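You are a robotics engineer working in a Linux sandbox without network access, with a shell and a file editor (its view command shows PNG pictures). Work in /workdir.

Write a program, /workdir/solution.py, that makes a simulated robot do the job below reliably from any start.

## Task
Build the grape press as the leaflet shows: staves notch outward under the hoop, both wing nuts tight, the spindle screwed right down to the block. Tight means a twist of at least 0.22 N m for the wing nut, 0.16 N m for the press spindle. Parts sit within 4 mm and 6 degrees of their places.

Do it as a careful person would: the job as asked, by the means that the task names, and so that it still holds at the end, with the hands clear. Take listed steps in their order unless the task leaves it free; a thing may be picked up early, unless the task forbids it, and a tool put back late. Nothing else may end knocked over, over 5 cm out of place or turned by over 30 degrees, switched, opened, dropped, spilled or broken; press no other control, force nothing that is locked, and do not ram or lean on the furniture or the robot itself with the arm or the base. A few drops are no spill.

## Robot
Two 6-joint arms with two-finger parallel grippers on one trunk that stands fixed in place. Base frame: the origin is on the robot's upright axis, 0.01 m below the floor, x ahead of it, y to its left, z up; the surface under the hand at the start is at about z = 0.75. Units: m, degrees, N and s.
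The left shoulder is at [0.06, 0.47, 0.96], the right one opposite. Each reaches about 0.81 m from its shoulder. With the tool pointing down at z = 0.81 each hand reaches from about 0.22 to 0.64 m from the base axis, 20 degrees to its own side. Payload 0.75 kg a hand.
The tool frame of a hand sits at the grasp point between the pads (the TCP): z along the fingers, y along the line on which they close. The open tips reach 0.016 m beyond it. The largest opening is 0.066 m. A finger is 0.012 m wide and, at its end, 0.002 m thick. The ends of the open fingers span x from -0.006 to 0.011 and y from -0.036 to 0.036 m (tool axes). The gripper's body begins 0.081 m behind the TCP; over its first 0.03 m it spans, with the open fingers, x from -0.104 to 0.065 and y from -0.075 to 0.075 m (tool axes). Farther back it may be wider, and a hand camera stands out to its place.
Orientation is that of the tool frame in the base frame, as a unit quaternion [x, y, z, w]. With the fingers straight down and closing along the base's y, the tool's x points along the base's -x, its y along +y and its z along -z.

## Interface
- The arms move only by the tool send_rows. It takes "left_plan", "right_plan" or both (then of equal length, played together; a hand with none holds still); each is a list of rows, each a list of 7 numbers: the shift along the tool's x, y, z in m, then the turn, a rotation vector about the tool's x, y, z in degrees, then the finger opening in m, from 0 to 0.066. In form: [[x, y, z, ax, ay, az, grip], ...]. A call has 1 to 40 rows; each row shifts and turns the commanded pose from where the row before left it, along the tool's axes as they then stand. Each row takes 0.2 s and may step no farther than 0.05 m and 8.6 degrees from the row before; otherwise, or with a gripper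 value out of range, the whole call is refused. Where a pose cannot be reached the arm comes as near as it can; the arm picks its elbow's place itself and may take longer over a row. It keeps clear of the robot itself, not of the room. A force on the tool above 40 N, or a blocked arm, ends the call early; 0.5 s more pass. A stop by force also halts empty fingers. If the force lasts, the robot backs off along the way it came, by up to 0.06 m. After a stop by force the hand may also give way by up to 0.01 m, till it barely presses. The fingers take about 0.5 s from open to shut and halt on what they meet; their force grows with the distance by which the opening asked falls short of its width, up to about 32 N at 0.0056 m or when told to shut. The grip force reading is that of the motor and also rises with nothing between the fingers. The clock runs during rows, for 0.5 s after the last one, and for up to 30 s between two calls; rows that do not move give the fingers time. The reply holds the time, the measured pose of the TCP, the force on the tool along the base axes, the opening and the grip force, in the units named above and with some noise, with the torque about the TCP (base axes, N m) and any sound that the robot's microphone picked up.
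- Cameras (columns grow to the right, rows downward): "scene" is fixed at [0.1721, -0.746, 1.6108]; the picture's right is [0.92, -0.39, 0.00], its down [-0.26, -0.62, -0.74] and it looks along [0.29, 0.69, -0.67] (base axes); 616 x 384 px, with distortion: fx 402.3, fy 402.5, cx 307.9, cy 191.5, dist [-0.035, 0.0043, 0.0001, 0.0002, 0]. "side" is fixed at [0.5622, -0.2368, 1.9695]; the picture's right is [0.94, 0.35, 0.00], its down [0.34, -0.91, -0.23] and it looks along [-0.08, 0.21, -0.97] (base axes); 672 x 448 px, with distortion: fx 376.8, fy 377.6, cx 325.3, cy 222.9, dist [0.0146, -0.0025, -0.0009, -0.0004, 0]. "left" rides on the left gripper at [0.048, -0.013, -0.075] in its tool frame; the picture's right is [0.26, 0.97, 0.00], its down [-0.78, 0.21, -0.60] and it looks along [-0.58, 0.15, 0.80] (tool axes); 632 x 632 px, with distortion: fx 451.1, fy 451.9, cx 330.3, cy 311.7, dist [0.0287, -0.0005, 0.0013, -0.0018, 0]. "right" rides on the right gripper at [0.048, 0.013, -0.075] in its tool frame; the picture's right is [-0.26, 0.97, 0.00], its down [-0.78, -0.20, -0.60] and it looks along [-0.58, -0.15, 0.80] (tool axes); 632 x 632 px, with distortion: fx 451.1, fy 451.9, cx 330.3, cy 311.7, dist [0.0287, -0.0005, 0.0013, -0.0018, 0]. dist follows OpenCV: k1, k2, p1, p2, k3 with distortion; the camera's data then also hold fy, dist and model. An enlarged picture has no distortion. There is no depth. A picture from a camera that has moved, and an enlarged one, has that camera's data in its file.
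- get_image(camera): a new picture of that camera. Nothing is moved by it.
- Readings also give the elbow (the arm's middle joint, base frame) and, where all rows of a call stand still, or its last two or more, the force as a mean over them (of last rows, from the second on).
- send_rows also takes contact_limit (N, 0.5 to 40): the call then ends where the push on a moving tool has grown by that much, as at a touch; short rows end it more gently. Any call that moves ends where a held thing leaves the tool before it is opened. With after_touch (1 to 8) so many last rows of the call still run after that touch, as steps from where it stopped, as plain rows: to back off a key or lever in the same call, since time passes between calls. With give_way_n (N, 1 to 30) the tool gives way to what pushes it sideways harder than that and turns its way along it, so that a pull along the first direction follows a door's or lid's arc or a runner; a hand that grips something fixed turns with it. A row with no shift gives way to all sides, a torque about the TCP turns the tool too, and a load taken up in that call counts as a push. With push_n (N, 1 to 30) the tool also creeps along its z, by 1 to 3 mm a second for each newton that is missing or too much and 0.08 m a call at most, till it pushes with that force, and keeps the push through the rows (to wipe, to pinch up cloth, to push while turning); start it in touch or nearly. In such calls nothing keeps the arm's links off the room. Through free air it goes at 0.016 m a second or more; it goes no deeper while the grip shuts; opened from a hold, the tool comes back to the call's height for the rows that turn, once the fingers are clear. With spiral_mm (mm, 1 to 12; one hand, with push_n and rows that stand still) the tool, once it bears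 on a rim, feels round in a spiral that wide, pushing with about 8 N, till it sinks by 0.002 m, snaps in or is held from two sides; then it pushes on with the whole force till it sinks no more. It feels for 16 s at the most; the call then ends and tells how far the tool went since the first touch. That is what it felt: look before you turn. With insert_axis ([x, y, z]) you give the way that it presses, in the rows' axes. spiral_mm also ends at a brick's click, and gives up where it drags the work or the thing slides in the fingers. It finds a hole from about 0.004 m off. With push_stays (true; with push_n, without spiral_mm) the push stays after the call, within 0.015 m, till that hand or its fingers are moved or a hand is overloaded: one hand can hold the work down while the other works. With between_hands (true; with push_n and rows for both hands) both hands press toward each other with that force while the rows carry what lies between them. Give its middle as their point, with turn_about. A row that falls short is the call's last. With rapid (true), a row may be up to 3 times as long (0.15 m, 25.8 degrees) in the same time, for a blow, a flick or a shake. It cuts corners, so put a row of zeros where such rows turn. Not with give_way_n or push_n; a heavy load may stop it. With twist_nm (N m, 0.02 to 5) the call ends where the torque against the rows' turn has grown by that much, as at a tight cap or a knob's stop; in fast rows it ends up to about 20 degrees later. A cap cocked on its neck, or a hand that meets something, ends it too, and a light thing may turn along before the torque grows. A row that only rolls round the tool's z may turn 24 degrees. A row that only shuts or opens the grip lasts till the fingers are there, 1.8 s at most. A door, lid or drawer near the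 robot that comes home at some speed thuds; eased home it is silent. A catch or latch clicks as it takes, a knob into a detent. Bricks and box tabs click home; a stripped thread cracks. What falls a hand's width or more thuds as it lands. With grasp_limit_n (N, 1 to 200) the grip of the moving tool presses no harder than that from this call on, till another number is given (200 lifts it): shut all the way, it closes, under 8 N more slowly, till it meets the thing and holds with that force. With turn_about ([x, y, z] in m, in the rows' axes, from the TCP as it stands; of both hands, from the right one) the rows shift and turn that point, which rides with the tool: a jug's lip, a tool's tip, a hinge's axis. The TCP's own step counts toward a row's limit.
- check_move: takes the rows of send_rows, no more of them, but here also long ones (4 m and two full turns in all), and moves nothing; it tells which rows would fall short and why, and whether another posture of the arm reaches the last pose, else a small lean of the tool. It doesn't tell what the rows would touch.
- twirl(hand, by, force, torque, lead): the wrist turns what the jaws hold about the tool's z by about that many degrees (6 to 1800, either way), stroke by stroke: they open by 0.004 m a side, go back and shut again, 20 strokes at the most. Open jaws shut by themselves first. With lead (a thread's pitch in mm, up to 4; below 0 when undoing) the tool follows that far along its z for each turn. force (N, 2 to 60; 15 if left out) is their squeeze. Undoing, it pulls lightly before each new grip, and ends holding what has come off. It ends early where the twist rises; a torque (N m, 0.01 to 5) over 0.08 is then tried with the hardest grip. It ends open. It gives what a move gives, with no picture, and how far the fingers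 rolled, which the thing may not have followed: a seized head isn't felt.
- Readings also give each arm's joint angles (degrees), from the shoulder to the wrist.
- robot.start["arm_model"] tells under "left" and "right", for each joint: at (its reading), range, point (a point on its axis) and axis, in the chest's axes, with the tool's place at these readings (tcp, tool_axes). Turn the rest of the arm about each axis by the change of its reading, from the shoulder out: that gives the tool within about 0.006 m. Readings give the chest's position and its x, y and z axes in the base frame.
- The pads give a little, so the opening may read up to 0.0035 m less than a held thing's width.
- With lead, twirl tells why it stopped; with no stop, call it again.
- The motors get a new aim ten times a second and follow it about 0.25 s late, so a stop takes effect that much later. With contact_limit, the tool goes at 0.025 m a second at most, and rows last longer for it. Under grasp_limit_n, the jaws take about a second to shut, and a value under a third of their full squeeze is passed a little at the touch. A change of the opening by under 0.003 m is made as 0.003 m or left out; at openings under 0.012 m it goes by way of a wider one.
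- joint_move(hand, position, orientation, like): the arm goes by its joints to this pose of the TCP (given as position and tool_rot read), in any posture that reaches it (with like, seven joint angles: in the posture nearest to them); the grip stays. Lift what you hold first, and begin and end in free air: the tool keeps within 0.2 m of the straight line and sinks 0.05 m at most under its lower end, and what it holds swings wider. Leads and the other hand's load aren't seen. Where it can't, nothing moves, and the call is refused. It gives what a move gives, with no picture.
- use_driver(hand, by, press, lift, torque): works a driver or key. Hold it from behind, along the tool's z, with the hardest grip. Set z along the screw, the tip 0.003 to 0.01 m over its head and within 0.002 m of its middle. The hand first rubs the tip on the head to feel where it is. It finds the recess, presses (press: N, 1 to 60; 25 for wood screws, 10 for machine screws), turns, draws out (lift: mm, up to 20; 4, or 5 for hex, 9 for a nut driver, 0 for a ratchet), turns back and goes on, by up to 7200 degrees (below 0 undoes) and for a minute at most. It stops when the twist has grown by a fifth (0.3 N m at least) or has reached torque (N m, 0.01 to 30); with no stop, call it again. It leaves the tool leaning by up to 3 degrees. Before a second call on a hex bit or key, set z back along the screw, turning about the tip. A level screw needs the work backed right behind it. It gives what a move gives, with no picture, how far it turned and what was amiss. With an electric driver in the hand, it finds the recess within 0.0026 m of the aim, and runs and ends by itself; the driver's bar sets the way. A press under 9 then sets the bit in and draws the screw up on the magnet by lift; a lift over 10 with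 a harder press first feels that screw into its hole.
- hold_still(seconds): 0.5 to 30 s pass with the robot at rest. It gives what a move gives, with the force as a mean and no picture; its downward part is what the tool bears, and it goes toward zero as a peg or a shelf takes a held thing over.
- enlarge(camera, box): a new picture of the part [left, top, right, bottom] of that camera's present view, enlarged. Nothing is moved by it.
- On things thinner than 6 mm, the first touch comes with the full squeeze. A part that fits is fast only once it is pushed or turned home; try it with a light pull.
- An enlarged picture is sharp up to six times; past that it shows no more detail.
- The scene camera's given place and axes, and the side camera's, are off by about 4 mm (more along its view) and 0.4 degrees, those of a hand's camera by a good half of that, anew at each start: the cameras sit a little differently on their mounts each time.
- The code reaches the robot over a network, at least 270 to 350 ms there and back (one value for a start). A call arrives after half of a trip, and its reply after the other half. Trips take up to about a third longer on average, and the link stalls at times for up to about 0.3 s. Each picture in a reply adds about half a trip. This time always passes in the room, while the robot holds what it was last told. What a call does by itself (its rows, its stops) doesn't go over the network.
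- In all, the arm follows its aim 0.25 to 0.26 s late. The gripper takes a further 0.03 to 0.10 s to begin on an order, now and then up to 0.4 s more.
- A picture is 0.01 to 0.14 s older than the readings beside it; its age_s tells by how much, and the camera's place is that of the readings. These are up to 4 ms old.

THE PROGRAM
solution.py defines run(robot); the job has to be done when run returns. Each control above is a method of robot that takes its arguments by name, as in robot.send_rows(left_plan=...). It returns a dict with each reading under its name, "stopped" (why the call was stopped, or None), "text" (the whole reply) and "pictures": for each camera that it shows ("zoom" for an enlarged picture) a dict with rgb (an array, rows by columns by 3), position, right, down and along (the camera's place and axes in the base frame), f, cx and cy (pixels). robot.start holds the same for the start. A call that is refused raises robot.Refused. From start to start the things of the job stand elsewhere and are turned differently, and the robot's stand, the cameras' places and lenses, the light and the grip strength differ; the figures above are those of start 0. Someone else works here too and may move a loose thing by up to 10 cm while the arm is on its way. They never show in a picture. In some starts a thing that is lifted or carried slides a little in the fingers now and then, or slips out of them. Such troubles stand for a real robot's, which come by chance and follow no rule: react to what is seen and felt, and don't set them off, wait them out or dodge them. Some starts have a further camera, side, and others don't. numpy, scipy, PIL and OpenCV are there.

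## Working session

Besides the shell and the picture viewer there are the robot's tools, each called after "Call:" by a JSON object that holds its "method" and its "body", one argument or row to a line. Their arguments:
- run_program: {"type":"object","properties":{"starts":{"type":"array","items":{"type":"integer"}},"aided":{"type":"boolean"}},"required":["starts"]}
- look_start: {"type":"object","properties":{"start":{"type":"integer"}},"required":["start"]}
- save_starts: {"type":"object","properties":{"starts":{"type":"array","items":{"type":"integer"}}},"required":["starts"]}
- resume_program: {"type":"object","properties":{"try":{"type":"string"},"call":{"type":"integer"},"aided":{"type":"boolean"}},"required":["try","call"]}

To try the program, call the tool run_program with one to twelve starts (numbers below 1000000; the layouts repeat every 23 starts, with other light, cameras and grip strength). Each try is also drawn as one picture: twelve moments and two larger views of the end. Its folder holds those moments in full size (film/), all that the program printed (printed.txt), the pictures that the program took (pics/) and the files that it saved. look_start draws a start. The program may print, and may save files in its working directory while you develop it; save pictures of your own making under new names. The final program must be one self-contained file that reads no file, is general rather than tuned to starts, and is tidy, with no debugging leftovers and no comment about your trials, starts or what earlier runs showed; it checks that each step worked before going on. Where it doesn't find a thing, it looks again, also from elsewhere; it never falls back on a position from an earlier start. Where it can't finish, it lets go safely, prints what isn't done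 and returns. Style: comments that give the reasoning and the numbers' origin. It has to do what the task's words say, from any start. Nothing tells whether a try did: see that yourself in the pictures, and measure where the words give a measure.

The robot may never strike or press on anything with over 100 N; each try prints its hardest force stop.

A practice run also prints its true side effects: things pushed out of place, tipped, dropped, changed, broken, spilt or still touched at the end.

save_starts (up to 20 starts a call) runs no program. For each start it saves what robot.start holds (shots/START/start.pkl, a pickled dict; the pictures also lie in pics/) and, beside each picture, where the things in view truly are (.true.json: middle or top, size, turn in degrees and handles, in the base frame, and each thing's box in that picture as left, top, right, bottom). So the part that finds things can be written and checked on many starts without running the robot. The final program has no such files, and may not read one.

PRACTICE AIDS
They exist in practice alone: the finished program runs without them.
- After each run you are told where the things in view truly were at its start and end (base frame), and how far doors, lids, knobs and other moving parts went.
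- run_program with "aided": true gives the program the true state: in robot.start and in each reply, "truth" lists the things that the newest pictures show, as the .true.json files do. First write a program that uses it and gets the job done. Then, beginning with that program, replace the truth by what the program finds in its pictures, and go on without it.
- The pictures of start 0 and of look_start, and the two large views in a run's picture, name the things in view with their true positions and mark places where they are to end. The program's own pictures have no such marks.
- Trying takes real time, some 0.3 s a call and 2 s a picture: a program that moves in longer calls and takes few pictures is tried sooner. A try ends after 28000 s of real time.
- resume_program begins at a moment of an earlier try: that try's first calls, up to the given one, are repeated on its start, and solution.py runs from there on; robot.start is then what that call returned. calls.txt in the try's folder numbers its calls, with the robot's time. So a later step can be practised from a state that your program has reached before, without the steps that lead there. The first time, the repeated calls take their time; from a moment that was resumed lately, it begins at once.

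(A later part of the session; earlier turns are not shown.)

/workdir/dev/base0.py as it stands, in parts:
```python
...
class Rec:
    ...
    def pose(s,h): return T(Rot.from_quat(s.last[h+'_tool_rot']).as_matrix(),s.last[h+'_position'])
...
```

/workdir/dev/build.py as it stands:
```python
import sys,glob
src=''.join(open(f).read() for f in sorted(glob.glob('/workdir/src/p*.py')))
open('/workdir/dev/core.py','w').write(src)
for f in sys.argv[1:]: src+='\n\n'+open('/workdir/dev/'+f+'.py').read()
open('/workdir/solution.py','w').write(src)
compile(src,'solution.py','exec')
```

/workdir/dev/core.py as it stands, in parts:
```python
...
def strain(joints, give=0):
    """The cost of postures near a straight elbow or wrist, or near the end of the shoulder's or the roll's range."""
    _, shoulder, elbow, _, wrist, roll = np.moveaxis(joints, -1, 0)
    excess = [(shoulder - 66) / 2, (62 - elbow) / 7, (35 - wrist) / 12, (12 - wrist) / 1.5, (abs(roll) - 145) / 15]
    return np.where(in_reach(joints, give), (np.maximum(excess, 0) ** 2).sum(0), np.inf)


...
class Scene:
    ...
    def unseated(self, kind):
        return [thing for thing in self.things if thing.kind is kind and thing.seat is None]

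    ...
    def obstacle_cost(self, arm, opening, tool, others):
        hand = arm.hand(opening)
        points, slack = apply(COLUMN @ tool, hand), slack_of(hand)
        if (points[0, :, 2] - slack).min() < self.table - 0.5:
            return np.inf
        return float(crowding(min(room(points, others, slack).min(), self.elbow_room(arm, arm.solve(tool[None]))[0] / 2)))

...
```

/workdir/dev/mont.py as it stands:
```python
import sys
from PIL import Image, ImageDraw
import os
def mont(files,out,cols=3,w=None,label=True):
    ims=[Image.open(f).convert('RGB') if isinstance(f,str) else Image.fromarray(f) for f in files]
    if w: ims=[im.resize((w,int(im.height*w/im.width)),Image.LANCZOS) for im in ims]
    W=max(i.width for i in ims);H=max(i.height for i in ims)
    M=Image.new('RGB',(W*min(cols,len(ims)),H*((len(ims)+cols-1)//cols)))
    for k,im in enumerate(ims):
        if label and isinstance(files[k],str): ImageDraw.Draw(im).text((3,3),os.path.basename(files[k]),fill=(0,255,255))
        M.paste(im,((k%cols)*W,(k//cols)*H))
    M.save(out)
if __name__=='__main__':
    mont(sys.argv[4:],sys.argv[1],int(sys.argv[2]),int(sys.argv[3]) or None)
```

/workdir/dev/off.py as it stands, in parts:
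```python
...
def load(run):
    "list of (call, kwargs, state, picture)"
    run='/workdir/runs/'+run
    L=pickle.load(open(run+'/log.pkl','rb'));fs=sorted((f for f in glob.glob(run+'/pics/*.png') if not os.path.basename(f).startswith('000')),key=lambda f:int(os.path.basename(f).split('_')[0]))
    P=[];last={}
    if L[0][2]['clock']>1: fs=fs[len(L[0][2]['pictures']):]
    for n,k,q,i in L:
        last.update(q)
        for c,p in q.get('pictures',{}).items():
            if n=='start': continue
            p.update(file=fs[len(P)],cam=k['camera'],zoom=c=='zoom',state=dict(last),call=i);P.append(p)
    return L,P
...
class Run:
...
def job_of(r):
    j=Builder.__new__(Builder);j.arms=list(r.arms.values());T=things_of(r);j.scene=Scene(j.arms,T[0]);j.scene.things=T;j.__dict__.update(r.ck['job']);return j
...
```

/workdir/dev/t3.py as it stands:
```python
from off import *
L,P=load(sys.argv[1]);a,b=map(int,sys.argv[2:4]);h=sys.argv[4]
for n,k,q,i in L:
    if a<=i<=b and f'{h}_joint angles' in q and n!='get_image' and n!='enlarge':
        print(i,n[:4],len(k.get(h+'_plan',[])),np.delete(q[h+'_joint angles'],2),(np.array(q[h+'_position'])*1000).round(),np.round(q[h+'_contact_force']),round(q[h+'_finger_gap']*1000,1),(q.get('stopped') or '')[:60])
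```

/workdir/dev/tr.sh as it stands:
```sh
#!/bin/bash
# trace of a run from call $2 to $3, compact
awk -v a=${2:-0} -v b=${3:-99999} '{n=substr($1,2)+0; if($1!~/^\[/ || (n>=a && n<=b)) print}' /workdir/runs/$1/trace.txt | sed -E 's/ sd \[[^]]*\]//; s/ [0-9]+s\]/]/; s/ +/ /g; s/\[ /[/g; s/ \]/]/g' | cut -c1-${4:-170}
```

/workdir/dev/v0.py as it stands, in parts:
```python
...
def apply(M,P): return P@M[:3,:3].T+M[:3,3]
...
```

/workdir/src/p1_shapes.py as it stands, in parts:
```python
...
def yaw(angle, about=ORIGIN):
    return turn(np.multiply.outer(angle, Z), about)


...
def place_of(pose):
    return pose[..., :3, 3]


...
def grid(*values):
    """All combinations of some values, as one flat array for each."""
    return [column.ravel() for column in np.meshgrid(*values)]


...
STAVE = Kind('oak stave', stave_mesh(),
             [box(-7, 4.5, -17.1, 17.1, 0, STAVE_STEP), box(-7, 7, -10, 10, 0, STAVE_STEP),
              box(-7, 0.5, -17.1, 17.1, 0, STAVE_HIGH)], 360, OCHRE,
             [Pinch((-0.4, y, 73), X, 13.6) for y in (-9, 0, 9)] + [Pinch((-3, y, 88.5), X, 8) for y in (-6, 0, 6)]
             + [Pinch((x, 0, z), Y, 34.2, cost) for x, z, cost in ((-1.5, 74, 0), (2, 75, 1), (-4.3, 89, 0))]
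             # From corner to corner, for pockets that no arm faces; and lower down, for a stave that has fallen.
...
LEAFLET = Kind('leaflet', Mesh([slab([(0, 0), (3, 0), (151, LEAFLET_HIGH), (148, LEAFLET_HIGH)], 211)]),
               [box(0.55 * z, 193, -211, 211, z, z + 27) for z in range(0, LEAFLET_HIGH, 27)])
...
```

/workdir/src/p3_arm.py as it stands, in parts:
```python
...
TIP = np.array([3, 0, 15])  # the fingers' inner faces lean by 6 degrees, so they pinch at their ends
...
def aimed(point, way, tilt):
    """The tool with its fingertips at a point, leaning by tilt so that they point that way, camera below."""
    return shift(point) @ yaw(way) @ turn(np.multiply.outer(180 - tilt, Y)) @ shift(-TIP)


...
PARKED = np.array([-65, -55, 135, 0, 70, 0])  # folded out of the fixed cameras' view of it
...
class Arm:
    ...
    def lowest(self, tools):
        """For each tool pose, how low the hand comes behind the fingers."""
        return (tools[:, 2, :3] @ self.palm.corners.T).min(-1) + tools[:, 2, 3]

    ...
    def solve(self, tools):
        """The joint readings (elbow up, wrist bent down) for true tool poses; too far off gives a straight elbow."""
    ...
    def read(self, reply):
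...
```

```bash
cd /workdir && ls runs/064_start79 | grep -E '^(ck|sv)' | tr '\n' ' '; python3 - <<'E'
s=open('dev/off.py').read()
s=s.replace("p.update(file=fs[len(P)],","p.update(file=fs[len(P)] if len(P)<len(fs) else None,")
open('dev/off.py','w').write(s)
E
python3 dev/build.py; cat > dev/t1.py <<'E'
from off import *
r=Run('064_start79',496);j=job_of(r);s=j.scene
for a in j.arms: a.joints=PARKED+0.
for t in s.things: print(t.kind.name,apply(inv(s.base.pose),t.middle).round(),t.seat is not None)
th=s.unseated(STAVE)[0];print(place_of(inv(s.base.pose)@s.unseated(LEAFLET)[0].pose),apply(inv(s.base.pose)@th.pose,[[0,0,0],[0,0,95]]),s.base.pose[:3,3])
others=s.others(th)
for z in (8,30,50,70,88):
  for y in(-10,10):
    p=apply(th.pose,[0,y,z]);p[2]=s.table+14
    for arm in j.arms:
        way,tilt,roll=grid(np.arange(0,360,7.5),np.arange(-60,76,5),np.arange(-90,91,30))
        tools=aimed(p,way,tilt)@yaw(roll,TIP);c=strain(arm.solve(tools));c[arm.lowest(tools)<s.table+6]=np.inf
        ok=[(c[k].round(1),way[k],tilt[k],roll[k]) for k in np.argsort(c)[:min(np.isfinite(c).sum(),500)] if s.obstacle_cost(arm,0,tools[k],others)<5]
        print(z,y,arm.name,np.isfinite(c).sum(),len(ok),np.array(ok[:3]).tolist())
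E
timeout 500 dev/py t1.py
```

```text
ck_100.pkl ck_1214.pkl ck_189.pkl ck_229.pkl ck_269.pkl ck_307.pkl ck_348.pkl ck_415.pkl ck_451.pkl ck_488.pkl ck_496.pkl ck_547.pkl ck_583.pkl ck_648.pkl ck_814.pkl ck_998.pkl sv_153.pkl sv_381.pkl sv_612.pkl press base [-10.  -0.  97.] False
leaflet [292.  -8. 132.] False
stave rack [  1. 311.   8.] False
iron hoop [196. 328.   5.] False
press beam [ 169. -307.   11.] False
spindle holder [  55. -346.   15.] False
pressing block [  19. -182.   43.] False
wing nut [-108. -312.   12.] False
wing nut [ -55. -415.   11.] False
press spindle [ -16. -274.   17.] False
oak stave [39. 39. 83.] True
oak stave [ 0. 55. 84.] True
oak stave [ 39. -39.  84.] True
oak stave [-39.  39.  84.] True
oak stave [-39. -39.  84.] True
oak stave [56. -0. 84.] True
oak stave [  1. -55.  83.] True
pressing plate [-0.  1. 75.] True
oak stave [157.  65.   7.] False
[215.43  -9.89  -1.22] [[158.61  16.66   6.9 ]
 [155.06 111.59   6.68]] [509.22  38.61 749.25]
8 -10 left 240 0 []
8 -10 right 0 0 []
8 10 left 71 0 []
8 10 right 0 0 []
30 -10 left 382 10 [[4.3, 300.0, 50.0, -60.0], [4.6, 307.5, 45.0, -30.0], [7.4, 120.0, -45.0, 30.0]]
30 -10 right 0 0 []
30 10 left 158 4 [[5.5, 307.5, 55.0, -60.0], [9.7, 307.5, 50.0, -60.0], [11.5, 315.0, 45.0, -60.0]]
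30 10 right 0 0 []
50 -10 left 495 72 [[1.0, 300.0, 55.0, -60.0], [1.5, 307.5, 50.0, -60.0], [2.1, 300.0, 50.0, -90.0]]
50 -10 right 0 0 []
50 10 left 276 22 [[2.9, 307.5, 55.0, -60.0], [3.9, 315.0, 50.0, -60.0], [4.7, 307.5, 50.0, -60.0]]
50 10 right 0 0 []
70 -10 left 630 107 [[0.3, 300.0, 55.0, -60.0], [0.8, 120.0, -50.0, 60.0], [0.9, 300.0, 50.0, -90.0]]
70 -10 right 0 0 []
70 10 left 412 97 [[1.6, 307.5, 55.0, 0.0], [1.6, 307.5, 55.0, -60.0], [2.5, 307.5, 50.0, -90.0]]
70 10 right 0 0 []
88 -10 left 752 143 [[0.0, 300.0, 60.0, -30.0], [0.1, 300.0, 55.0, -60.0], [0.1, 300.0, 55.0, -30.0]]
88 -10 right 0 0 []
88 10 left 493 165 [[0.7, 307.5, 60.0, -30.0], [1.0, 307.5, 55.0, 0.0], [1.0, 307.5, 55.0, -60.0]]
88 10 right 0 0 []
```

```bash
cd /workdir && timeout 100 dev/py t3.py 064_start80 900 959 right | cut -c1-120; dev/tr.sh 064_start80 152 200 130
```

```text
901 send 28 [ 16.3  58.   56.7  11.6  20.9 167.7] [ 727. -260.  802.] [-24.  -8.   6.] 45.6 
902 send 2 [ 16.3  58.2  56.7  11.7  19.7 168. ] [ 729. -260.  802.] [-5. -2.  6.] 45.6 
904 send 5 [ 16.3  61.1  56.4  13.2  17.4 166.3] [ 728. -260.  775.] [-24.  -5.   9.] 45.6 
906 send 2 [ 16.4  61.4  55.9  11.4  17.3 168.3] [ 729. -261.  774.] [-25.  -7.   9.] 45.7 
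907 send 2 [ 16.4  61.5  55.9  11.3  17.1 168.6] [ 730. -261.  774.] [-23.  -7.   9.] 31.4 
908 send 6 [ 16.4  58.8  61.4  13.9  14.1 166. ] [ 719. -264.  775.] [ 26.   5. -16.] 31.4 
909 send 14 [ 16.4  58.4  61.8  14.1  15.3 165.5] [ 715. -264.  775.] [ 9.  3. -2.] 31.4 stopped in row 7 (right hand): 
910 send 6 [ 16.4  56.6  65.3  16.   13.3 163.7] [ 709. -266.  777.] [ 22.   5. -16.] 31.4 
911 send 11 [ 16.4  56.3  65.6  13.8  14.3 165.8] [ 705. -268.  775.] [-3. -1. -0.] 31.4 stopped in row 5 (right hand): 
912 send 6 [ 16.5  54.5  68.9  14.3  12.2 164.8] [ 699. -270.  778.] [ 28.   7. -15.] 31.4 
913 send 11 [ 16.4  50.1  69.5  13.9  14.3 165.4] [ 703. -268.  821.] [7. 3. 0.] 0.0 stopped in row 7 (right hand): the 
914 send 34 [-24.7 -35.4 104.9   0.7  79.8   0.1] [ 295. -576. 1172.] [10. -2.  9.] 0.0 
915 join 0 [-64.7 -54.3 134.8   0.   70.5  -0.3] [ 138. -636. 1058.] [ 5. -4.  9.] 0.0 
917 send 33 [  28.8    6.6   91.6  -28.9   46.1 -133.6] [ 540. -286. 1064.] [-14.  -9.  -5.] 65.8 
919 send 29 [-24.9 -35.2 104.9   0.3  80.2  -0.6] [ 294. -578. 1171.] [10. -2. 10.] 65.8 
920 join 0 [-64.5 -54.3 134.7  -0.3  70.6   0.1] [ 138. -637. 1059.] [ 5. -5.  9.] 65.8 
921 send 19 [33.1 15.7 71.2 -6.9 80.6 35.7] [ 476. -227. 1055.] [-17. -13. -10.] 65.8 
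923 send 23 [ -7.1  10.5  81.3  41.5  54.9 123.3] [ 593. -428. 1109.] [20. -3.  5.] 65.8 
925 send 27 [ 11.   29.3  71.9  11.4  61.3 -28.6] [ 597. -331.  947.] [-23.  -5.  -4.] 65.8 
928 send 9 [ 13.9  58.3  51.4  20.9  36.3 -30.5] [ 713. -265.  808.] [-27.  -6.   5.] 45.7 
929 send 2 [ 13.9  58.5  51.4  21.8  34.5 -30.8] [ 718. -263.  809.] [-2. -1.  6.] 45.7 
931 send 5 [ 14.   61.8  50.   22.2  33.9 -31.7] [ 716. -263.  780.] [-29.  -8.   5.] 45.7 
933 send 2 [ 14.   62.1  49.5  22.9  33.9 -32.3] [ 717. -262.  780.] [-19.  -5.   6.] 45.8 
934 send 2 [ 14.   62.1  49.   21.9  34.4 -31.4] [ 718. -263.  782.] [-31.  -7.   5.] 45.7 
935 send 2 [ 14.   62.3  49.   22.3  34.3 -31.8] [ 718. -262.  780.] [-21.  -4.   6.] 45.8 
936 send 2 [ 13.9  62.3  49.   22.5  34.3 -32. ] [ 718. -263.  780.] [-16.  -3.   6.] 31.4 
937 send 15 [ 13.9  62.2  49.1  22.4  34.8 -32.1] [ 717. -262.  780.] [19.  4. -0.] 31.4 stopped in row 5 (right hand): 
938 send 9 [ 13.9  61.9  49.8  22.8  34.6 -32.6] [ 715. -262.  780.] [-6. -2.  1.] 31.4 stopped in row 5 (right hand): t
939 send 15 [ 14.   61.8  49.   21.2  37.  -31.3] [ 711. -263.  781.] [20.  5. -1.] 31.4 stopped in row 11 (right hand):
940 send 9 [ 13.9  61.4  50.   21.5  36.3 -31.6] [ 710. -264.  781.] [-4. -2.  0.] 31.4 stopped in row 4 (right hand): t
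941 send 14 [ 13.9  61.4  49.7  20.9  37.2 -30.9] [ 710. -265.  781.] [17.  3. -2.] 31.4 stopped in row 7 (right hand): 
942 send 9 [ 13.8  60.8  51.   21.4  36.5 -31.3] [ 708. -266.  781.] [-17.  -4.   1.] 31.4 stopped in row 4 (right hand)
943 send 14 [ 13.7  60.7  50.6  21.1  37.7 -30.9] [ 706. -267.  781.] [-0. -1. -1.] 31.4 stopped in row 7 (right hand): 
944 send 9 [ 13.7  60.3  51.8  21.8  36.9 -31.4] [ 705. -267.  782.] [15.  3. -1.] 31.4 stopped in row 5 (right hand): t
946 send 40 [ 13.6  60.1  52.1  21.8  37.  -31.6] [ 704. -269.  781.] [14.  3. -1.] 30.7 stopped in row 5 (right hand): 
947 send 40 [ 13.6  60.   52.3  21.9  37.1 -31.9] [ 703. -269.  781.] [13.  3.  0.] 30.6 stopped in row 5 (right hand): 
948 send 40 [ 13.6  59.7  52.4  21.5  38.1 -31.8] [ 700. -269.  781.] [19.  5. -0.] 30.6 stopped in row 7 (right hand): 
949 send 40 [ 13.6  59.5  52.2  21.2  40.2 -31.3] [ 695. -268.  782.] [19.  5. -1.] 30.6 stopped in row 9 (right hand): 
950 send 40 [ 13.6  59.4  52.5  21.3  40.1 -31.6] [ 695. -269.  782.] [17.  3. -0.] 30.6 stopped in row 4 (right hand): 
951 send 40 [ 13.6  59.3  52.8  21.7  39.8 -32.3] [ 694. -268.  782.] [18.  3.  0.] 30.6 stopped in row 4 (right hand): 
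952 send 40 [ 13.6  59.1  53.1  22.   39.8 -32.9] [ 693. -268.  782.] [10.  2. -1.] 30.6 stopped in row 4 (right hand): 
953 send 40 [ 13.6  59.   52.6  21.3  41.9 -32.9] [ 689. -267.  783.] [17.  3. -1.] 30.6 stopped in row 10 (right hand):
954 send 40 [ 13.6  59.   52.8  21.4  41.6 -33.2] [ 690. -268.  782.] [18.  4. -1.] 30.6 stopped in row 3 (right hand): 
955 send 40 [ 13.6  58.8  52.7  20.9  42.1 -33.2] [ 689. -268.  784.] [18.  4. -2.] 30.6 stopped in row 7 (right hand): 
956 send 40 [ 13.6  58.8  53.1  21.3  41.6 -33.6] [ 689. -269.  783.] [17.  4. -2.] 30.5 stopped in row 4 (right hand): 
957 send 40 [ 13.5  58.8  53.3  21.5  41.3 -33.8] [ 689. -269.  782.] [16.  3. -2.] 30.5 stopped in row 3 (right hand): 
958 send 40 [ 13.5  58.7  53.1  21.4  41.7 -33.8] [ 689. -269.  784.] [16.  4. -1.] 30.5 stopped in row 6 (right hand): 
959 send 40 [ 13.3  58.4  52.6  21.7  42.5 -34. ] [ 690. -270.  789.] [14.  2.  0.] 0.0 stopped in row 7 (right hand): t
[152] inspected oak stave [-10.1 158.8 -0.1 0.6 15.]
[152] TAKE oak stave left 34.2 swivel 0 [2. 0. 75.] tilt 60 cost 14.5 final True at [-10.1 158.8 -0.1 0.6 15.] ([0.545, 0.125, 0.7
[153] settle 2.6 0 [-0.4 -1.6 2. -0.2 0.3 -0.] q [54.9 46.1 78.3 -76. 56. 111.4]
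[154] check_place sup 0.60 n 148 [-0.7 -0.4 -0. 0.3 0.1 -0.3]
[156] settle 1.3 2 [0.3 -1. -0.7 0. -0.6 -0.1] q [55. 49.8 78.3 -79. 55.3 115.7]
[157] check_place sup 0.75 n 167 [0.1 0.2 -0.1 0. 0.2 0.4]
[160] settle 0.7 3 [-0.2 -0.5 -0.5 0.1 -0.8 -0.4] q [55. 49.8 78.3 -79. 55.5 115.7]
[161] grip 0 gap 34.1
[163] check_hold sup 0.85 n 122 [-0.2 0.3 0.2 0.1 -0.1 0.1]
[163] check_hold sup 0.87 n 124 [-0.4 0.5 0.4 -0.3 0.2 -0.2]
[163] PUT oak stave [38.7 -38.7 36. 0. -45.] gap 34.1
[165] settle 2.0 1 [0.2 1.1 -1.7 0.5 0.1 -0.] q [47.8 57.6 44.6 -18.6 14.4 12.9]
[167] check_hold sup 0.89 n 142 [-0.2 0.1 0.2 -0.2 0.3 -0.2]
[167] check_hold sup 0.90 n 139 [-0.3 0.2 0.3 -0.8 0.2 -0.5]
[167] settle 1.8 0 [0.1 1.1 1.4 0.6 0.3 0.2] q [47.8 57.6 44.6 -18.6 14.4 12.9]
[170] settle 1.4 3 [1.2 -0.6 0.2 -0. -0.5 -0.3] q [47.8 58.3 46.1 -20.2 11.1 14.3]
[172] check_hold sup 0.81 n 140 [0.2 -0.1 -0.3 0. -0.6 0.2]
[172] check_hold sup 0.84 n 139 [0.5 -0.3 -0.8 1.1 -1.3 1.1]
[174] settle 1.0 2 [-0.1 -0.9 0.4 -0.4 -0.6 -0.1] q [47.8 58.3 46.4 -20.6 11.1 15.2]
[182] settle 1.5 8 [-1.4 0.1 0.2 0.1 0.1 0.1] q [47.9 59.4 46. -21. 11.2 15.8]
[183] lower [2.4 1.2 1.9 -0.1 -0.8 -0.1]
[184] settle 2.9 1 [-0.9 -1.6 2.2 -0.4 -0.2 -0.] q [47.9 59.1 46.1 -20.7 10.9 15.6]
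[186] check_hold sup 0.78 n 143 [0. -0. -0. 0.2 -0.1 0.1]
[186] check_hold sup 0.80 n 142 [0.2 -0.2 -0.3 0.9 -0.4 0.6]
[194] settle 0.8 8 [-0.4 0.4 -0.6 0.2 0. -0.2] q [47.8 59.7 45.5 -20.5 11.6 15.1]
[195] lower [3.2 0.4 1.7 -0.3 -0.6 -0.3]
[197] settle 2.6 2 [1.3 1.3 -1.8 0.3 0.1 0.3] q [47.8 59.9 44.8 -21.3 12.4 16.]
[199] check_hold sup 0.85 n 139 [-0.1 0. 0. 0.1 -0. -0.]
[199] check_hold sup 0.84 n 139 [-0.1 0. 0. 0.1 -0. -0.]
```

```bash
cd /workdir; ls; wc -l src/*; cat /tmp/e.py; cat dev/b.sh; cat dev/build.py
```

```text
dev
pics
runs
shots
solution.py
src
start0
   388 src/p1_shapes.py
   341 src/p2_vision.py
   325 src/p3_arm.py
   405 src/p4_plan.py
   271 src/p5_find.py
   262 src/p6_job.py
   152 src/p7_screw.py
   119 src/p8_run.py
  2263 total
import sys;sys.path.insert(0,'/workdir/dev')
def sub(f,a,b):
    f='/workdir/src/'+f;s=open(f).read();assert s.count(a)==1,(s.count(a),a);open(f,'w').write(s.replace(a,b))
def between(f,a,b,new):
    f='/workdir/src/'+f;s=open(f).read();assert s.count(a)==1,(s.count(a),a);i=s.index(a);j=s.index(b,i);open(f,'w').write(s[:i]+new+s[j:])
#!/bin/bash
# dev build; args are python lines appended
cd /workdir; python3 dev/build.py tools x1 && for l in "$@"; do echo "$l" >> solution.py; done
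import sys,glob
src=''.join(open(f).read() for f in sorted(glob.glob('/workdir/src/p*.py')))
open('/workdir/dev/core.py','w').write(src)
for f in sys.argv[1:]: src+='\n\n'+open('/workdir/dev/'+f+'.py').read()
open('/workdir/solution.py','w').write(src)
compile(src,'solution.py','exec')
```

```bash
cd /workdir; cat src/p6_job.py src/p8_run.py
```

```text
# ---------------------------------------------------------------------------------------------
# Taking and placing
# ---------------------------------------------------------------------------------------------

def misfit(kind, pose, seat):
    """How far a pose is from a seat: sideways, upward, in lean and in turn."""
    off = inv(seat) @ pose
    return np.array([norm((place_of(pose) - place_of(seat))[:2]), pose[2, 3] - seat[2, 3], lean(off),
                     abs(wrap(heading(off[:3, 0]), kind.period)) if kind.period else 0])


class Handler(Lookout):
    """Takes parts and puts them down."""

    def close_views(self, arm, thing):
        """The hand's picture and, for a thing at the press, the fixed cameras', all set true on the press base."""
        views, base = [arm.look()], self.scene.base
        if self.scene.at_press(thing):
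            views += self.enlarged(self.fixed, [thing.middle], 2.4 * thing.kind.mesh.radius + 40)
            for view in views:
                fit = refine([view], [base.body], self.middle, [1, 1, 1, 0.2, 0.2, 0.2],
                             self.scene.bodies(base, thing) + [thing.body])
                if fit.support > 0.45 and fit.count > 60:
                    if view is views[0]:
                        arm.sight(view, fit, self.middle)
                        arm.calibrate()
                    view.pose = inv(fit.move) @ view.pose
        return views

    def inspect(self, arm, thing, near):
        """Look at a thing from close by and correct its pose; also see that its neighbours are still there."""
        # Which way round a fallen thing lies shows only from some sides.
        views, wanted = [], 1 if len(thing.rests) == 1 else 3
        for tool in itertools.islice(self.scene.viewpoints(arm, thing.body, near), wanted + 1):
            self.go(arm, tool, WIDE_OPEN)
            views = (views + [arm.look()])[-wanted:]
            pose, fit = recognise(views, thing.kind, thing.pose, 12, self.scene.bodies(thing), thing.loose)
            if len(views) == wanted and fit.support > FAINT and fit.count > 25:
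                thing.pose = pose
                for other in self.vanished(views + self.enlarged(self.fixed, [thing.middle], 380), thing):
                    raise Lost(other)
                return
        arm.balks.append(near)
        raise Lost(thing)

    def check_place(self, views, thing, span, loose):
        """Correct the pose of a thing that is at most a few mm off."""
        fit = locate(views, [thing.body], shift(thing.middle), [span, span, 0, 0, 0, span],
                     [span / 2, span / 2, 0.7 * loose, 0.3 * loose, 0.3 * loose, span / 2], self.scene.bodies(thing))
        if fit.support < SEEN or fit.count < 25:
            raise Lost(thing)
        thing.pose = fit.move @ thing.pose

    def check_hold(self, arm):
        """See how a thing sits in the fingers now."""
        thing = arm.held
        thing.pose = arm.tool @ arm.in_hand
        views, others = self.close_views(arm, thing), self.scene.bodies()
        # It can slide between the pads, swing about the closing line, and spin where it is held by a round part.
        tips, freedom = arm.tool @ shift(TIP), np.array([1, 0.4, 1, 0.7, 2, 0.7])
        slid, arm.pinch = arm.gap < arm.pinch - 3, arm.gap  # so far that the fingers have a thinner part of it
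        fit = locate(views, [thing.body], tips, slid * np.array([10, 0, 28, 6, 30, 6]), (1 + 4 * slid) * freedom, others, 8)
        for enough, frame, span in ((1, tips, [8, 0, 8, 4, 20, 4]), (PLAIN, thing.pose, [2, 2, 2, 2, 2, 36]),
                                    (FAINT, tips, [15, 0, 15, 12, 50, 8])):
            if fit.support < enough:
                wide = locate(views, [thing.body], frame, span, 5 * freedom, others)
                fit = wide if wide.support > fit.support + 0.08 and merit(wide) > merit(fit) else fit
        thing.pose = fit.move @ thing.pose
        arm.in_hand = inv(arm.tool) @ thing.pose

    def take(self, thing, carry):
        """Pinch a thing and lift it a little."""
        arm, swivel = carry.arm, inv(thing.pose) @ carry.start
        grasp = swivel @ carry.grasp
        self.go(arm, raised(arm, thing.pose @ grasp, TIP, 32), straddle(thing, carry))
        for height, span, within in (27, 6, (2, 3, 2)), (0, 3, (2, 3, 2)), (0, 0, (1, 1, 1.5)):
            if arm.settle(raised(arm, thing.pose @ grasp, TIP, height), within=within) > 6:
                arm.balks.append(arm.solve(thing.pose @ grasp))
                raise Lost(thing)  # something is in the way that the scene doesn't have there
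            if span:
                self.check_place([arm.look()], thing, span, thing.loose)
        arm.grip(0)
        if arm.gap > carry.width + 3:  # the fingertips have caught a wider part just below
            arm.grip(straddle(thing, carry))
            arm.settle(above(arm.tool, 1.7), within=(1, 0.5, 1.5))
            arm.grip(0)
        arm.held, arm.in_hand, arm.pinch = thing, inv(arm.tool) @ thing.pose @ swivel, arm.gap
        if slide := self.scene.way_in(arm):
            arm.travel(slide)
        foot, pinched = arm.tool, arm.in_hand
        for _ in range(4):  # still too far out, the shoulder's friction reads as 40 N and stops the call
            if arm.travel(way_up(arm, arm.tool, place_of(arm.in_hand))[1:4]):
                break
            if arm.burden(arm.joints, thing.kind.kg) > LIFTABLE:
                arm.travel(arm.solve(drawn_in(arm, [5, 10])))
        self.check_hold(arm)
        if carry.width == LUG and lean(inv(pinched) @ arm.in_hand) > 12:  # the hoop's far side has stayed down
            self.scene.weak_grip, thing.pose = True, foot @ pinched
            arm.travel(arm.line(arm.tool, foot, 10))
            self.release(arm, thing)
            raise Lost(thing)

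    def hover(self, arm, seat, height):
        """Take the held thing from afar to some height over a seat, and see how it is held there."""
        self.go(arm, raised(arm, seat @ inv(arm.in_hand), place_of(arm.in_hand), height + 10))
        self.bring(arm, seat, height, (2, 3, 2))
        self.check_hold(arm)

    def bring(self, arm, seat, height, within):
        """Take the held thing the last bit to some height over a seat; gives how far off it stays."""
        foot = place_of(arm.in_hand)
        return arm.settle(raised(arm, seat @ inv(arm.in_hand), foot, height), foot, within)

    def lower(self, arm, pose, beyond):
        """Take the held thing down to a pose and let the shoulder sink on by so much; gives how far it went on.

        Were the other joints to go on too, they would shove a thing that is held up sideways.
        """
        path = arm.line(arm.tool, pose @ inv(arm.in_hand), 1.5)
        sink = np.degrees(beyond / norm((place_of(pose) - arm.shoulder)[:2]))
        arm.follow(np.concatenate([path, path[-1] + np.outer([0.5, 1], [0, sink, 0, 0, 0, 0])]))
        return pose[2, 3] - (arm.tool @ arm.in_hand)[2, 3]

    def put(self, arm, seat, depth):
        """Lower the held thing into a seat whose last so many mm are a close fit. False if it won't go in.

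        The arm lands within about 1 mm of its aim, which is more than some seats leave, so the thing
        pecks lightly at places round the aim till it sinks in.
        """
        thing = arm.held
        heights = np.arange(depth + 14, depth + 110, 8)
        gaps = room(apply(shift(np.outer(heights, Z)) @ seat, thing.kind.dots), self.scene.others()).min(0)
        clear = heights[(gaps > 13).argmax()]  # from there down it may pass close by other things
        self.hover(arm, seat, clear)
        if clear > heights[0]:
            self.bring(arm, seat, clear - 3, (1.5, 3, 1.5))
            self.bring(arm, seat, heights[0] + 2, (2, 3, 2))
            self.check_hold(arm)
        self.bring(arm, seat, heights[0], (1.2, 2, 1.5))
        for attempt in range(14):
            aim = shift(apply(yaw(137.5 * attempt), 0.5 * np.sqrt(max(attempt - 2, 0)) * X)) @ seat
            if self.bring(arm, aim, depth + 2, (0.6, 1.2, 0.8)) > 6 and attempt > 1:
                break  # something is in the way
            if not depth or self.lower(arm, above(aim, depth - 1), 6) > 2.5:
                for beyond in (5, 14, 25):  # what rubs gets a firmer push, of up to 8 N
                    if self.lower(arm, seat, beyond) > -1.8:
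                        break
                self.check_hold(arm)
                # The hand may hide how deep it is. If it keeps stopping short, it is let go and looked at then.
                allowed = [3 if depth else 1.3, 2.5, 5, 5] if attempt < 3 else [4, max(depth - 3, 3), 7, 6]
                if (misfit(thing.kind, thing.pose, seat) < allowed)[:3 if thing.kind is SPINDLE else 4].all():
                    return True
            self.bring(arm, seat, depth + 5, (2, 3, 2))
            self.check_hold(arm)
        arm.balks.append(arm.solve(seat @ inv(arm.in_hand)))
        return False

    def release(self, arm, thing, most=STRADDLE):
        """Take the push off, open by as much as the neighbours allow, and rise."""
        arm.held = None
        arm.follow([arm.joints])
        openings = np.minimum(arm.gap + 1.5 + np.arange(LET_GO, most + 1, 2), WIDE_OPEN)  # the pads give by 1.5 mm
        hands = np.array([apply(arm.tool, arm.hand(opening)) for opening in openings])
        gaps = room(hands, self.scene.others(thing)).min(0)
        arm.grip(openings[np.cumprod(gaps > min(gaps[0], 7) - 0.5).sum() - 1])
        arm.travel(way_up(arm, arm.tool)[1:4])

    def set_down(self, arm, spot):
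        """Leave the held thing on the table."""
        thing = arm.held
        for _ in range(3):
            self.hover(arm, spot, 16)
            self.bring(arm, spot, 5, (3, 2, 1))
            self.lower(arm, spot, 6)
            self.check_hold(arm)
            if lean(thing.pose @ inv(spot)) < 5:  # a stave topples from 8 degrees on
                break
        self.release(arm, thing)
        thing.pose = shift((place_of(thing.pose) - place_of(spot)) * [1, 1, 0]) @ spot

    def put_aside(self, arm):
        """Take the held thing to the handiest free spot; if none can be reached, leave it on what is below."""
        scene, thing = self.scene, arm.held
        for like in None, thing.pose, aimed(ORIGIN, 0, 30) @ arm.in_hand:  # resting, as it leans, or as suits the hand
            if carry := scene.plan(thing, scene.spots(thing, like)):
                return self.set_down(arm, carry.target)
        moves, _ = Relief(scene.table, scene.bodies()).drop(thing.kind, thing.pose, np.eye(4)[None])
        self.lower(arm, moves[0] @ thing.pose, 6)
        self.leave(arm)

    def shove(self, thing):
        """Push a thing to where a hand can take it. It may veer, so it then counts as lost."""
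        arm = self.arms[int(thing.middle[1] < 0)]
        self.inspect(arm, thing, ALOFT)
        arm, opening, tools, target = self.scene.plan_shove(thing)
        self.go(arm, raised(arm, tools[0], TIP, 32), opening)
        for tool in raised(arm, tools[0], TIP, 25), *tools:
            if arm.settle(tool, within=(3, 1.5, 3)) > 8:
                break
        arm.travel(way_up(arm, arm.tool)[1:4])
        thing.pose = target
        raise Lost(thing)

    def make_way(self, thing, goal):
        """No hand can take a thing to a goal: move a neighbour of either off if that helps, or else the thing itself."""
        scene = self.scene
        stuck = Thing(thing.kind, goal) if scene.can_take(thing) else thing
        apart = {other: norm(other.middle - stuck.middle) - other.kind.mesh.radius for other in scene.others(thing)
                 if other.kind.pinches and (other.seat is None or other.kind is thing.kind is STAVE)}
        near = [other for other in sorted(apart, key=apart.get) if apart[other] < 90 and scene.can_take(other)]
        if near and scene.can_take(stuck, *near):
            other = next((other for other in near if scene.can_take(stuck, other)), near[0])
            carry = scene.plan(other, scene.spots(other))
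            self.inspect(carry.arm, other, carry.arm.solve(carry.start @ carry.grasp))
            other.seat = None
            self.take(other, carry)
            self.put_aside(carry.arm)
        else:
            self.shove(thing)

    def next_carry(self, things, goals, goal_costs):
        """Of some things the one that is cheapest to bring to a goal, and its next carry if there is any."""
        chosen, best, limit = things[0], None, np.inf
        for regrasps, thing in itertools.product(range(3), things):
            if regrasps * REGRASP_COST < limit and (carry := self.scene.plan(thing, goals, goal_costs, limit, regrasps)):
                chosen, best, limit = thing, carry, carry.cost
        return chosen, best

    def fetch(self, kind, goals, goal_costs):
        """Get a loose thing of a kind into a hand, held so that it can go to one of the goals. Gives that carry."""
        for _ in range(7):
            # One that has fallen at the press goes first: it is in the others' way, or they would wall it in.
            things = self.scene.unseated(kind)
            things = [thing for thing in things if self.scene.at_press(thing, 60)] or things
            thing, carry = self.next_carry(things, goals, goal_costs)
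            if carry:
                self.inspect(carry.arm, thing, carry.arm.solve(carry.start @ carry.grasp))
                _, carry = self.next_carry([thing], goals, goal_costs)
            if not carry:
                self.make_way(thing, goals[np.argmin(goal_costs)])
                continue
            self.take(thing, carry)
            _, onward = self.next_carry([thing], goals, goal_costs)
            if not onward:
                self.put_aside(carry.arm)
            elif onward.final:
                return onward
            else:
                self.set_down(carry.arm, onward.target)
        raise Trouble(f'no grasp brings the {kind.name} to its place')

    def leave(self, arm, fall=0):
        """Let go of a thing so high above its seat, and see how it sits then."""
        thing = arm.held
        self.release(arm, thing)
        thing.pose = above(thing.pose, -fall)
        pose, fit = recognise(self.close_views(arm, thing), thing.kind, thing.pose, 4, self.scene.bodies(thing), 5)
        if fit.support < SEEN:
            raise Lost(thing)
        thing.pose = pose


# ---------------------------------------------------------------------------------------------
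# The job
# ---------------------------------------------------------------------------------------------

def sits(thing, seat):
    """The task allows 4 mm and 6 degrees. The staves leave the plate less; threads may be part way down."""
    aside, up, leaning, turned = misfit(thing.kind, thing.pose, seat)
    return (aside < (1.7 if thing.kind is PLATE else 3.3) and -(16 if thing.kind in THREADS else 3.3) < up < 3.3
            and max(leaning, turned) < 5.2)


class Builder(Turner):
    """Goes through the leaflet's steps."""

    def install(self, kind, seats, depth, seat_costs=0):
        """Get a thing of a kind into one of the seats, which are so deep, whatever gets moved or slips."""
        for _ in range(12):
            try:
                for thing, seat in itertools.product(self.scene.unseated(kind), seats):
                    if sits(thing, seat):
                        if kind in THREADS:
                            thing.pose = level(seat, thing.pose[2, 3])
                            self.screw_down(thing)
                        thing.seat = seat
                        return
                # Held by its wall, the hoop has to slide the last bit by itself: the inner finger meets the staves.
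                fall = 8 * (kind is HOOP and self.scene.weak_grip)
                carry = self.fetch(kind, above(seats, fall), seat_costs)
                arm = carry.arm
                thing = arm.held
                if not (self.start_nut(arm, carry.target) if kind is NUT else self.put(arm, carry.target, depth - fall)):
                    self.put_aside(arm)
                elif kind in THREADS:  # it is looked at before each stroke
                    self.release(arm, thing, WIDE_OPEN)
                else:
                    self.leave(arm, fall)
                    if not sits(thing, above(carry.target, -fall)):
                        raise Lost(thing)  # the hand may hide too much of it to tell
            except Lost as lost:
                self.find_again(lost.thing, seats if lost.thing.kind is kind else [])
            except Blocked:
                self.clear_hands()
                self.take_stock(fallen=True)
        raise Trouble(f'the {kind.name} does not go into its place')

    def upright(self, place, step):
        """Upright poses at a place in the press, so many degrees apart."""
        return self.scene.base.pose @ shift(place) @ yaw(np.arange(0, 360, step))

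    def over(self, kind, height):
        """The place in the press at some height over the middle of the part of a kind, as that really sits."""
        pose = next(thing.pose for thing in self.scene.things if thing.kind is kind)
        return [*place_of(inv(self.scene.base.pose) @ pose)[:2], height]

    def look_around(self):
        self.find_base()
        for arm in self.arms:
            self.calibrate(arm)
        self.take_stock()

    def lay_plate(self):
        self.install(PLATE, self.upright(TRAY_TOP * Z, 15), 0)

    def stand_staves(self):
        pockets = self.upright(POCKET_FLOOR * Z, 45) @ shift(STAVE_RADIUS * X)
        costs = self.scene.pocket_costs(pockets)
        for _ in range(14):  # one that is in may have to make way for another
            seats = [thing.seat for thing in self.scene.things if thing.kind is STAVE and thing.seat is not None]
            filled = sum(1 << k for k, pocket in enumerate(pockets) if any(np.allclose(pocket, seat) for seat in seats))
            if filled == 255:
                return
            self.install(STAVE, pockets, TRAY_TOP - POCKET_FLOOR, costs[filled])
        raise Trouble("the staves keep getting in each other's way")

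    def slip_on_hoop(self):
        self.install(HOOP, self.upright((POCKET_FLOOR + STAVE_STEP) * Z, 180), STAVE_HIGH - STAVE_STEP)

    def stand_block(self):
        # Its hollow foot goes over the plate's peg.
        self.install(BLOCK, self.upright(self.over(PLATE, TRAY_TOP + PLATE_THICK), 15), PLATE_HIGH - PLATE_THICK)

    def lay_beam(self):
        self.install(BEAM, self.upright(COLLAR_TOP * Z, 180), STUD_TOP - COLLAR_TOP)

    def screw_on_nuts(self):
        for side in (-1, 1):
            self.install(NUT, self.upright([0, side * POST_Y, STUD_TOP - NUT_LEAD_IN], 10), NUT_LEAD_IN)

    def screw_in_spindle(self):
        start = self.over(BEAM, COLLAR_TOP + BOSS_TOP - SPINDLE_LEAD_IN)
        self.install(SPINDLE, self.upright(start, 10), SPINDLE_LEAD_IN)

    def clear_hands(self):
        for arm in self.arms:
            if arm.held:
                self.put_aside(arm)
            self.park(arm)


def run(robot):
    builder = Builder(robot)
    steps = [('finding the parts', builder.look_around), ('the plate', builder.lay_plate),
             ('the staves', builder.stand_staves), ('the hoop', builder.slip_on_hoop),
             ('the block', builder.stand_block), ('the beam', builder.lay_beam),
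             ('the wing nuts', builder.screw_on_nuts), ('the spindle', builder.screw_in_spindle)]
    for number, (_, step) in enumerate(steps):
        try:
            step()
        except (Trouble, robot.Refused) as trouble:
            print(f'Stopped: {trouble}. Not done: {", ".join(name for name, _ in steps[number:])}.')
            break
    else:
        print('The press is built.')
    try:
        builder.clear_hands()
    except (Trouble, robot.Refused) as trouble:
        print(f'The hands are not clear: {trouble}.')
```

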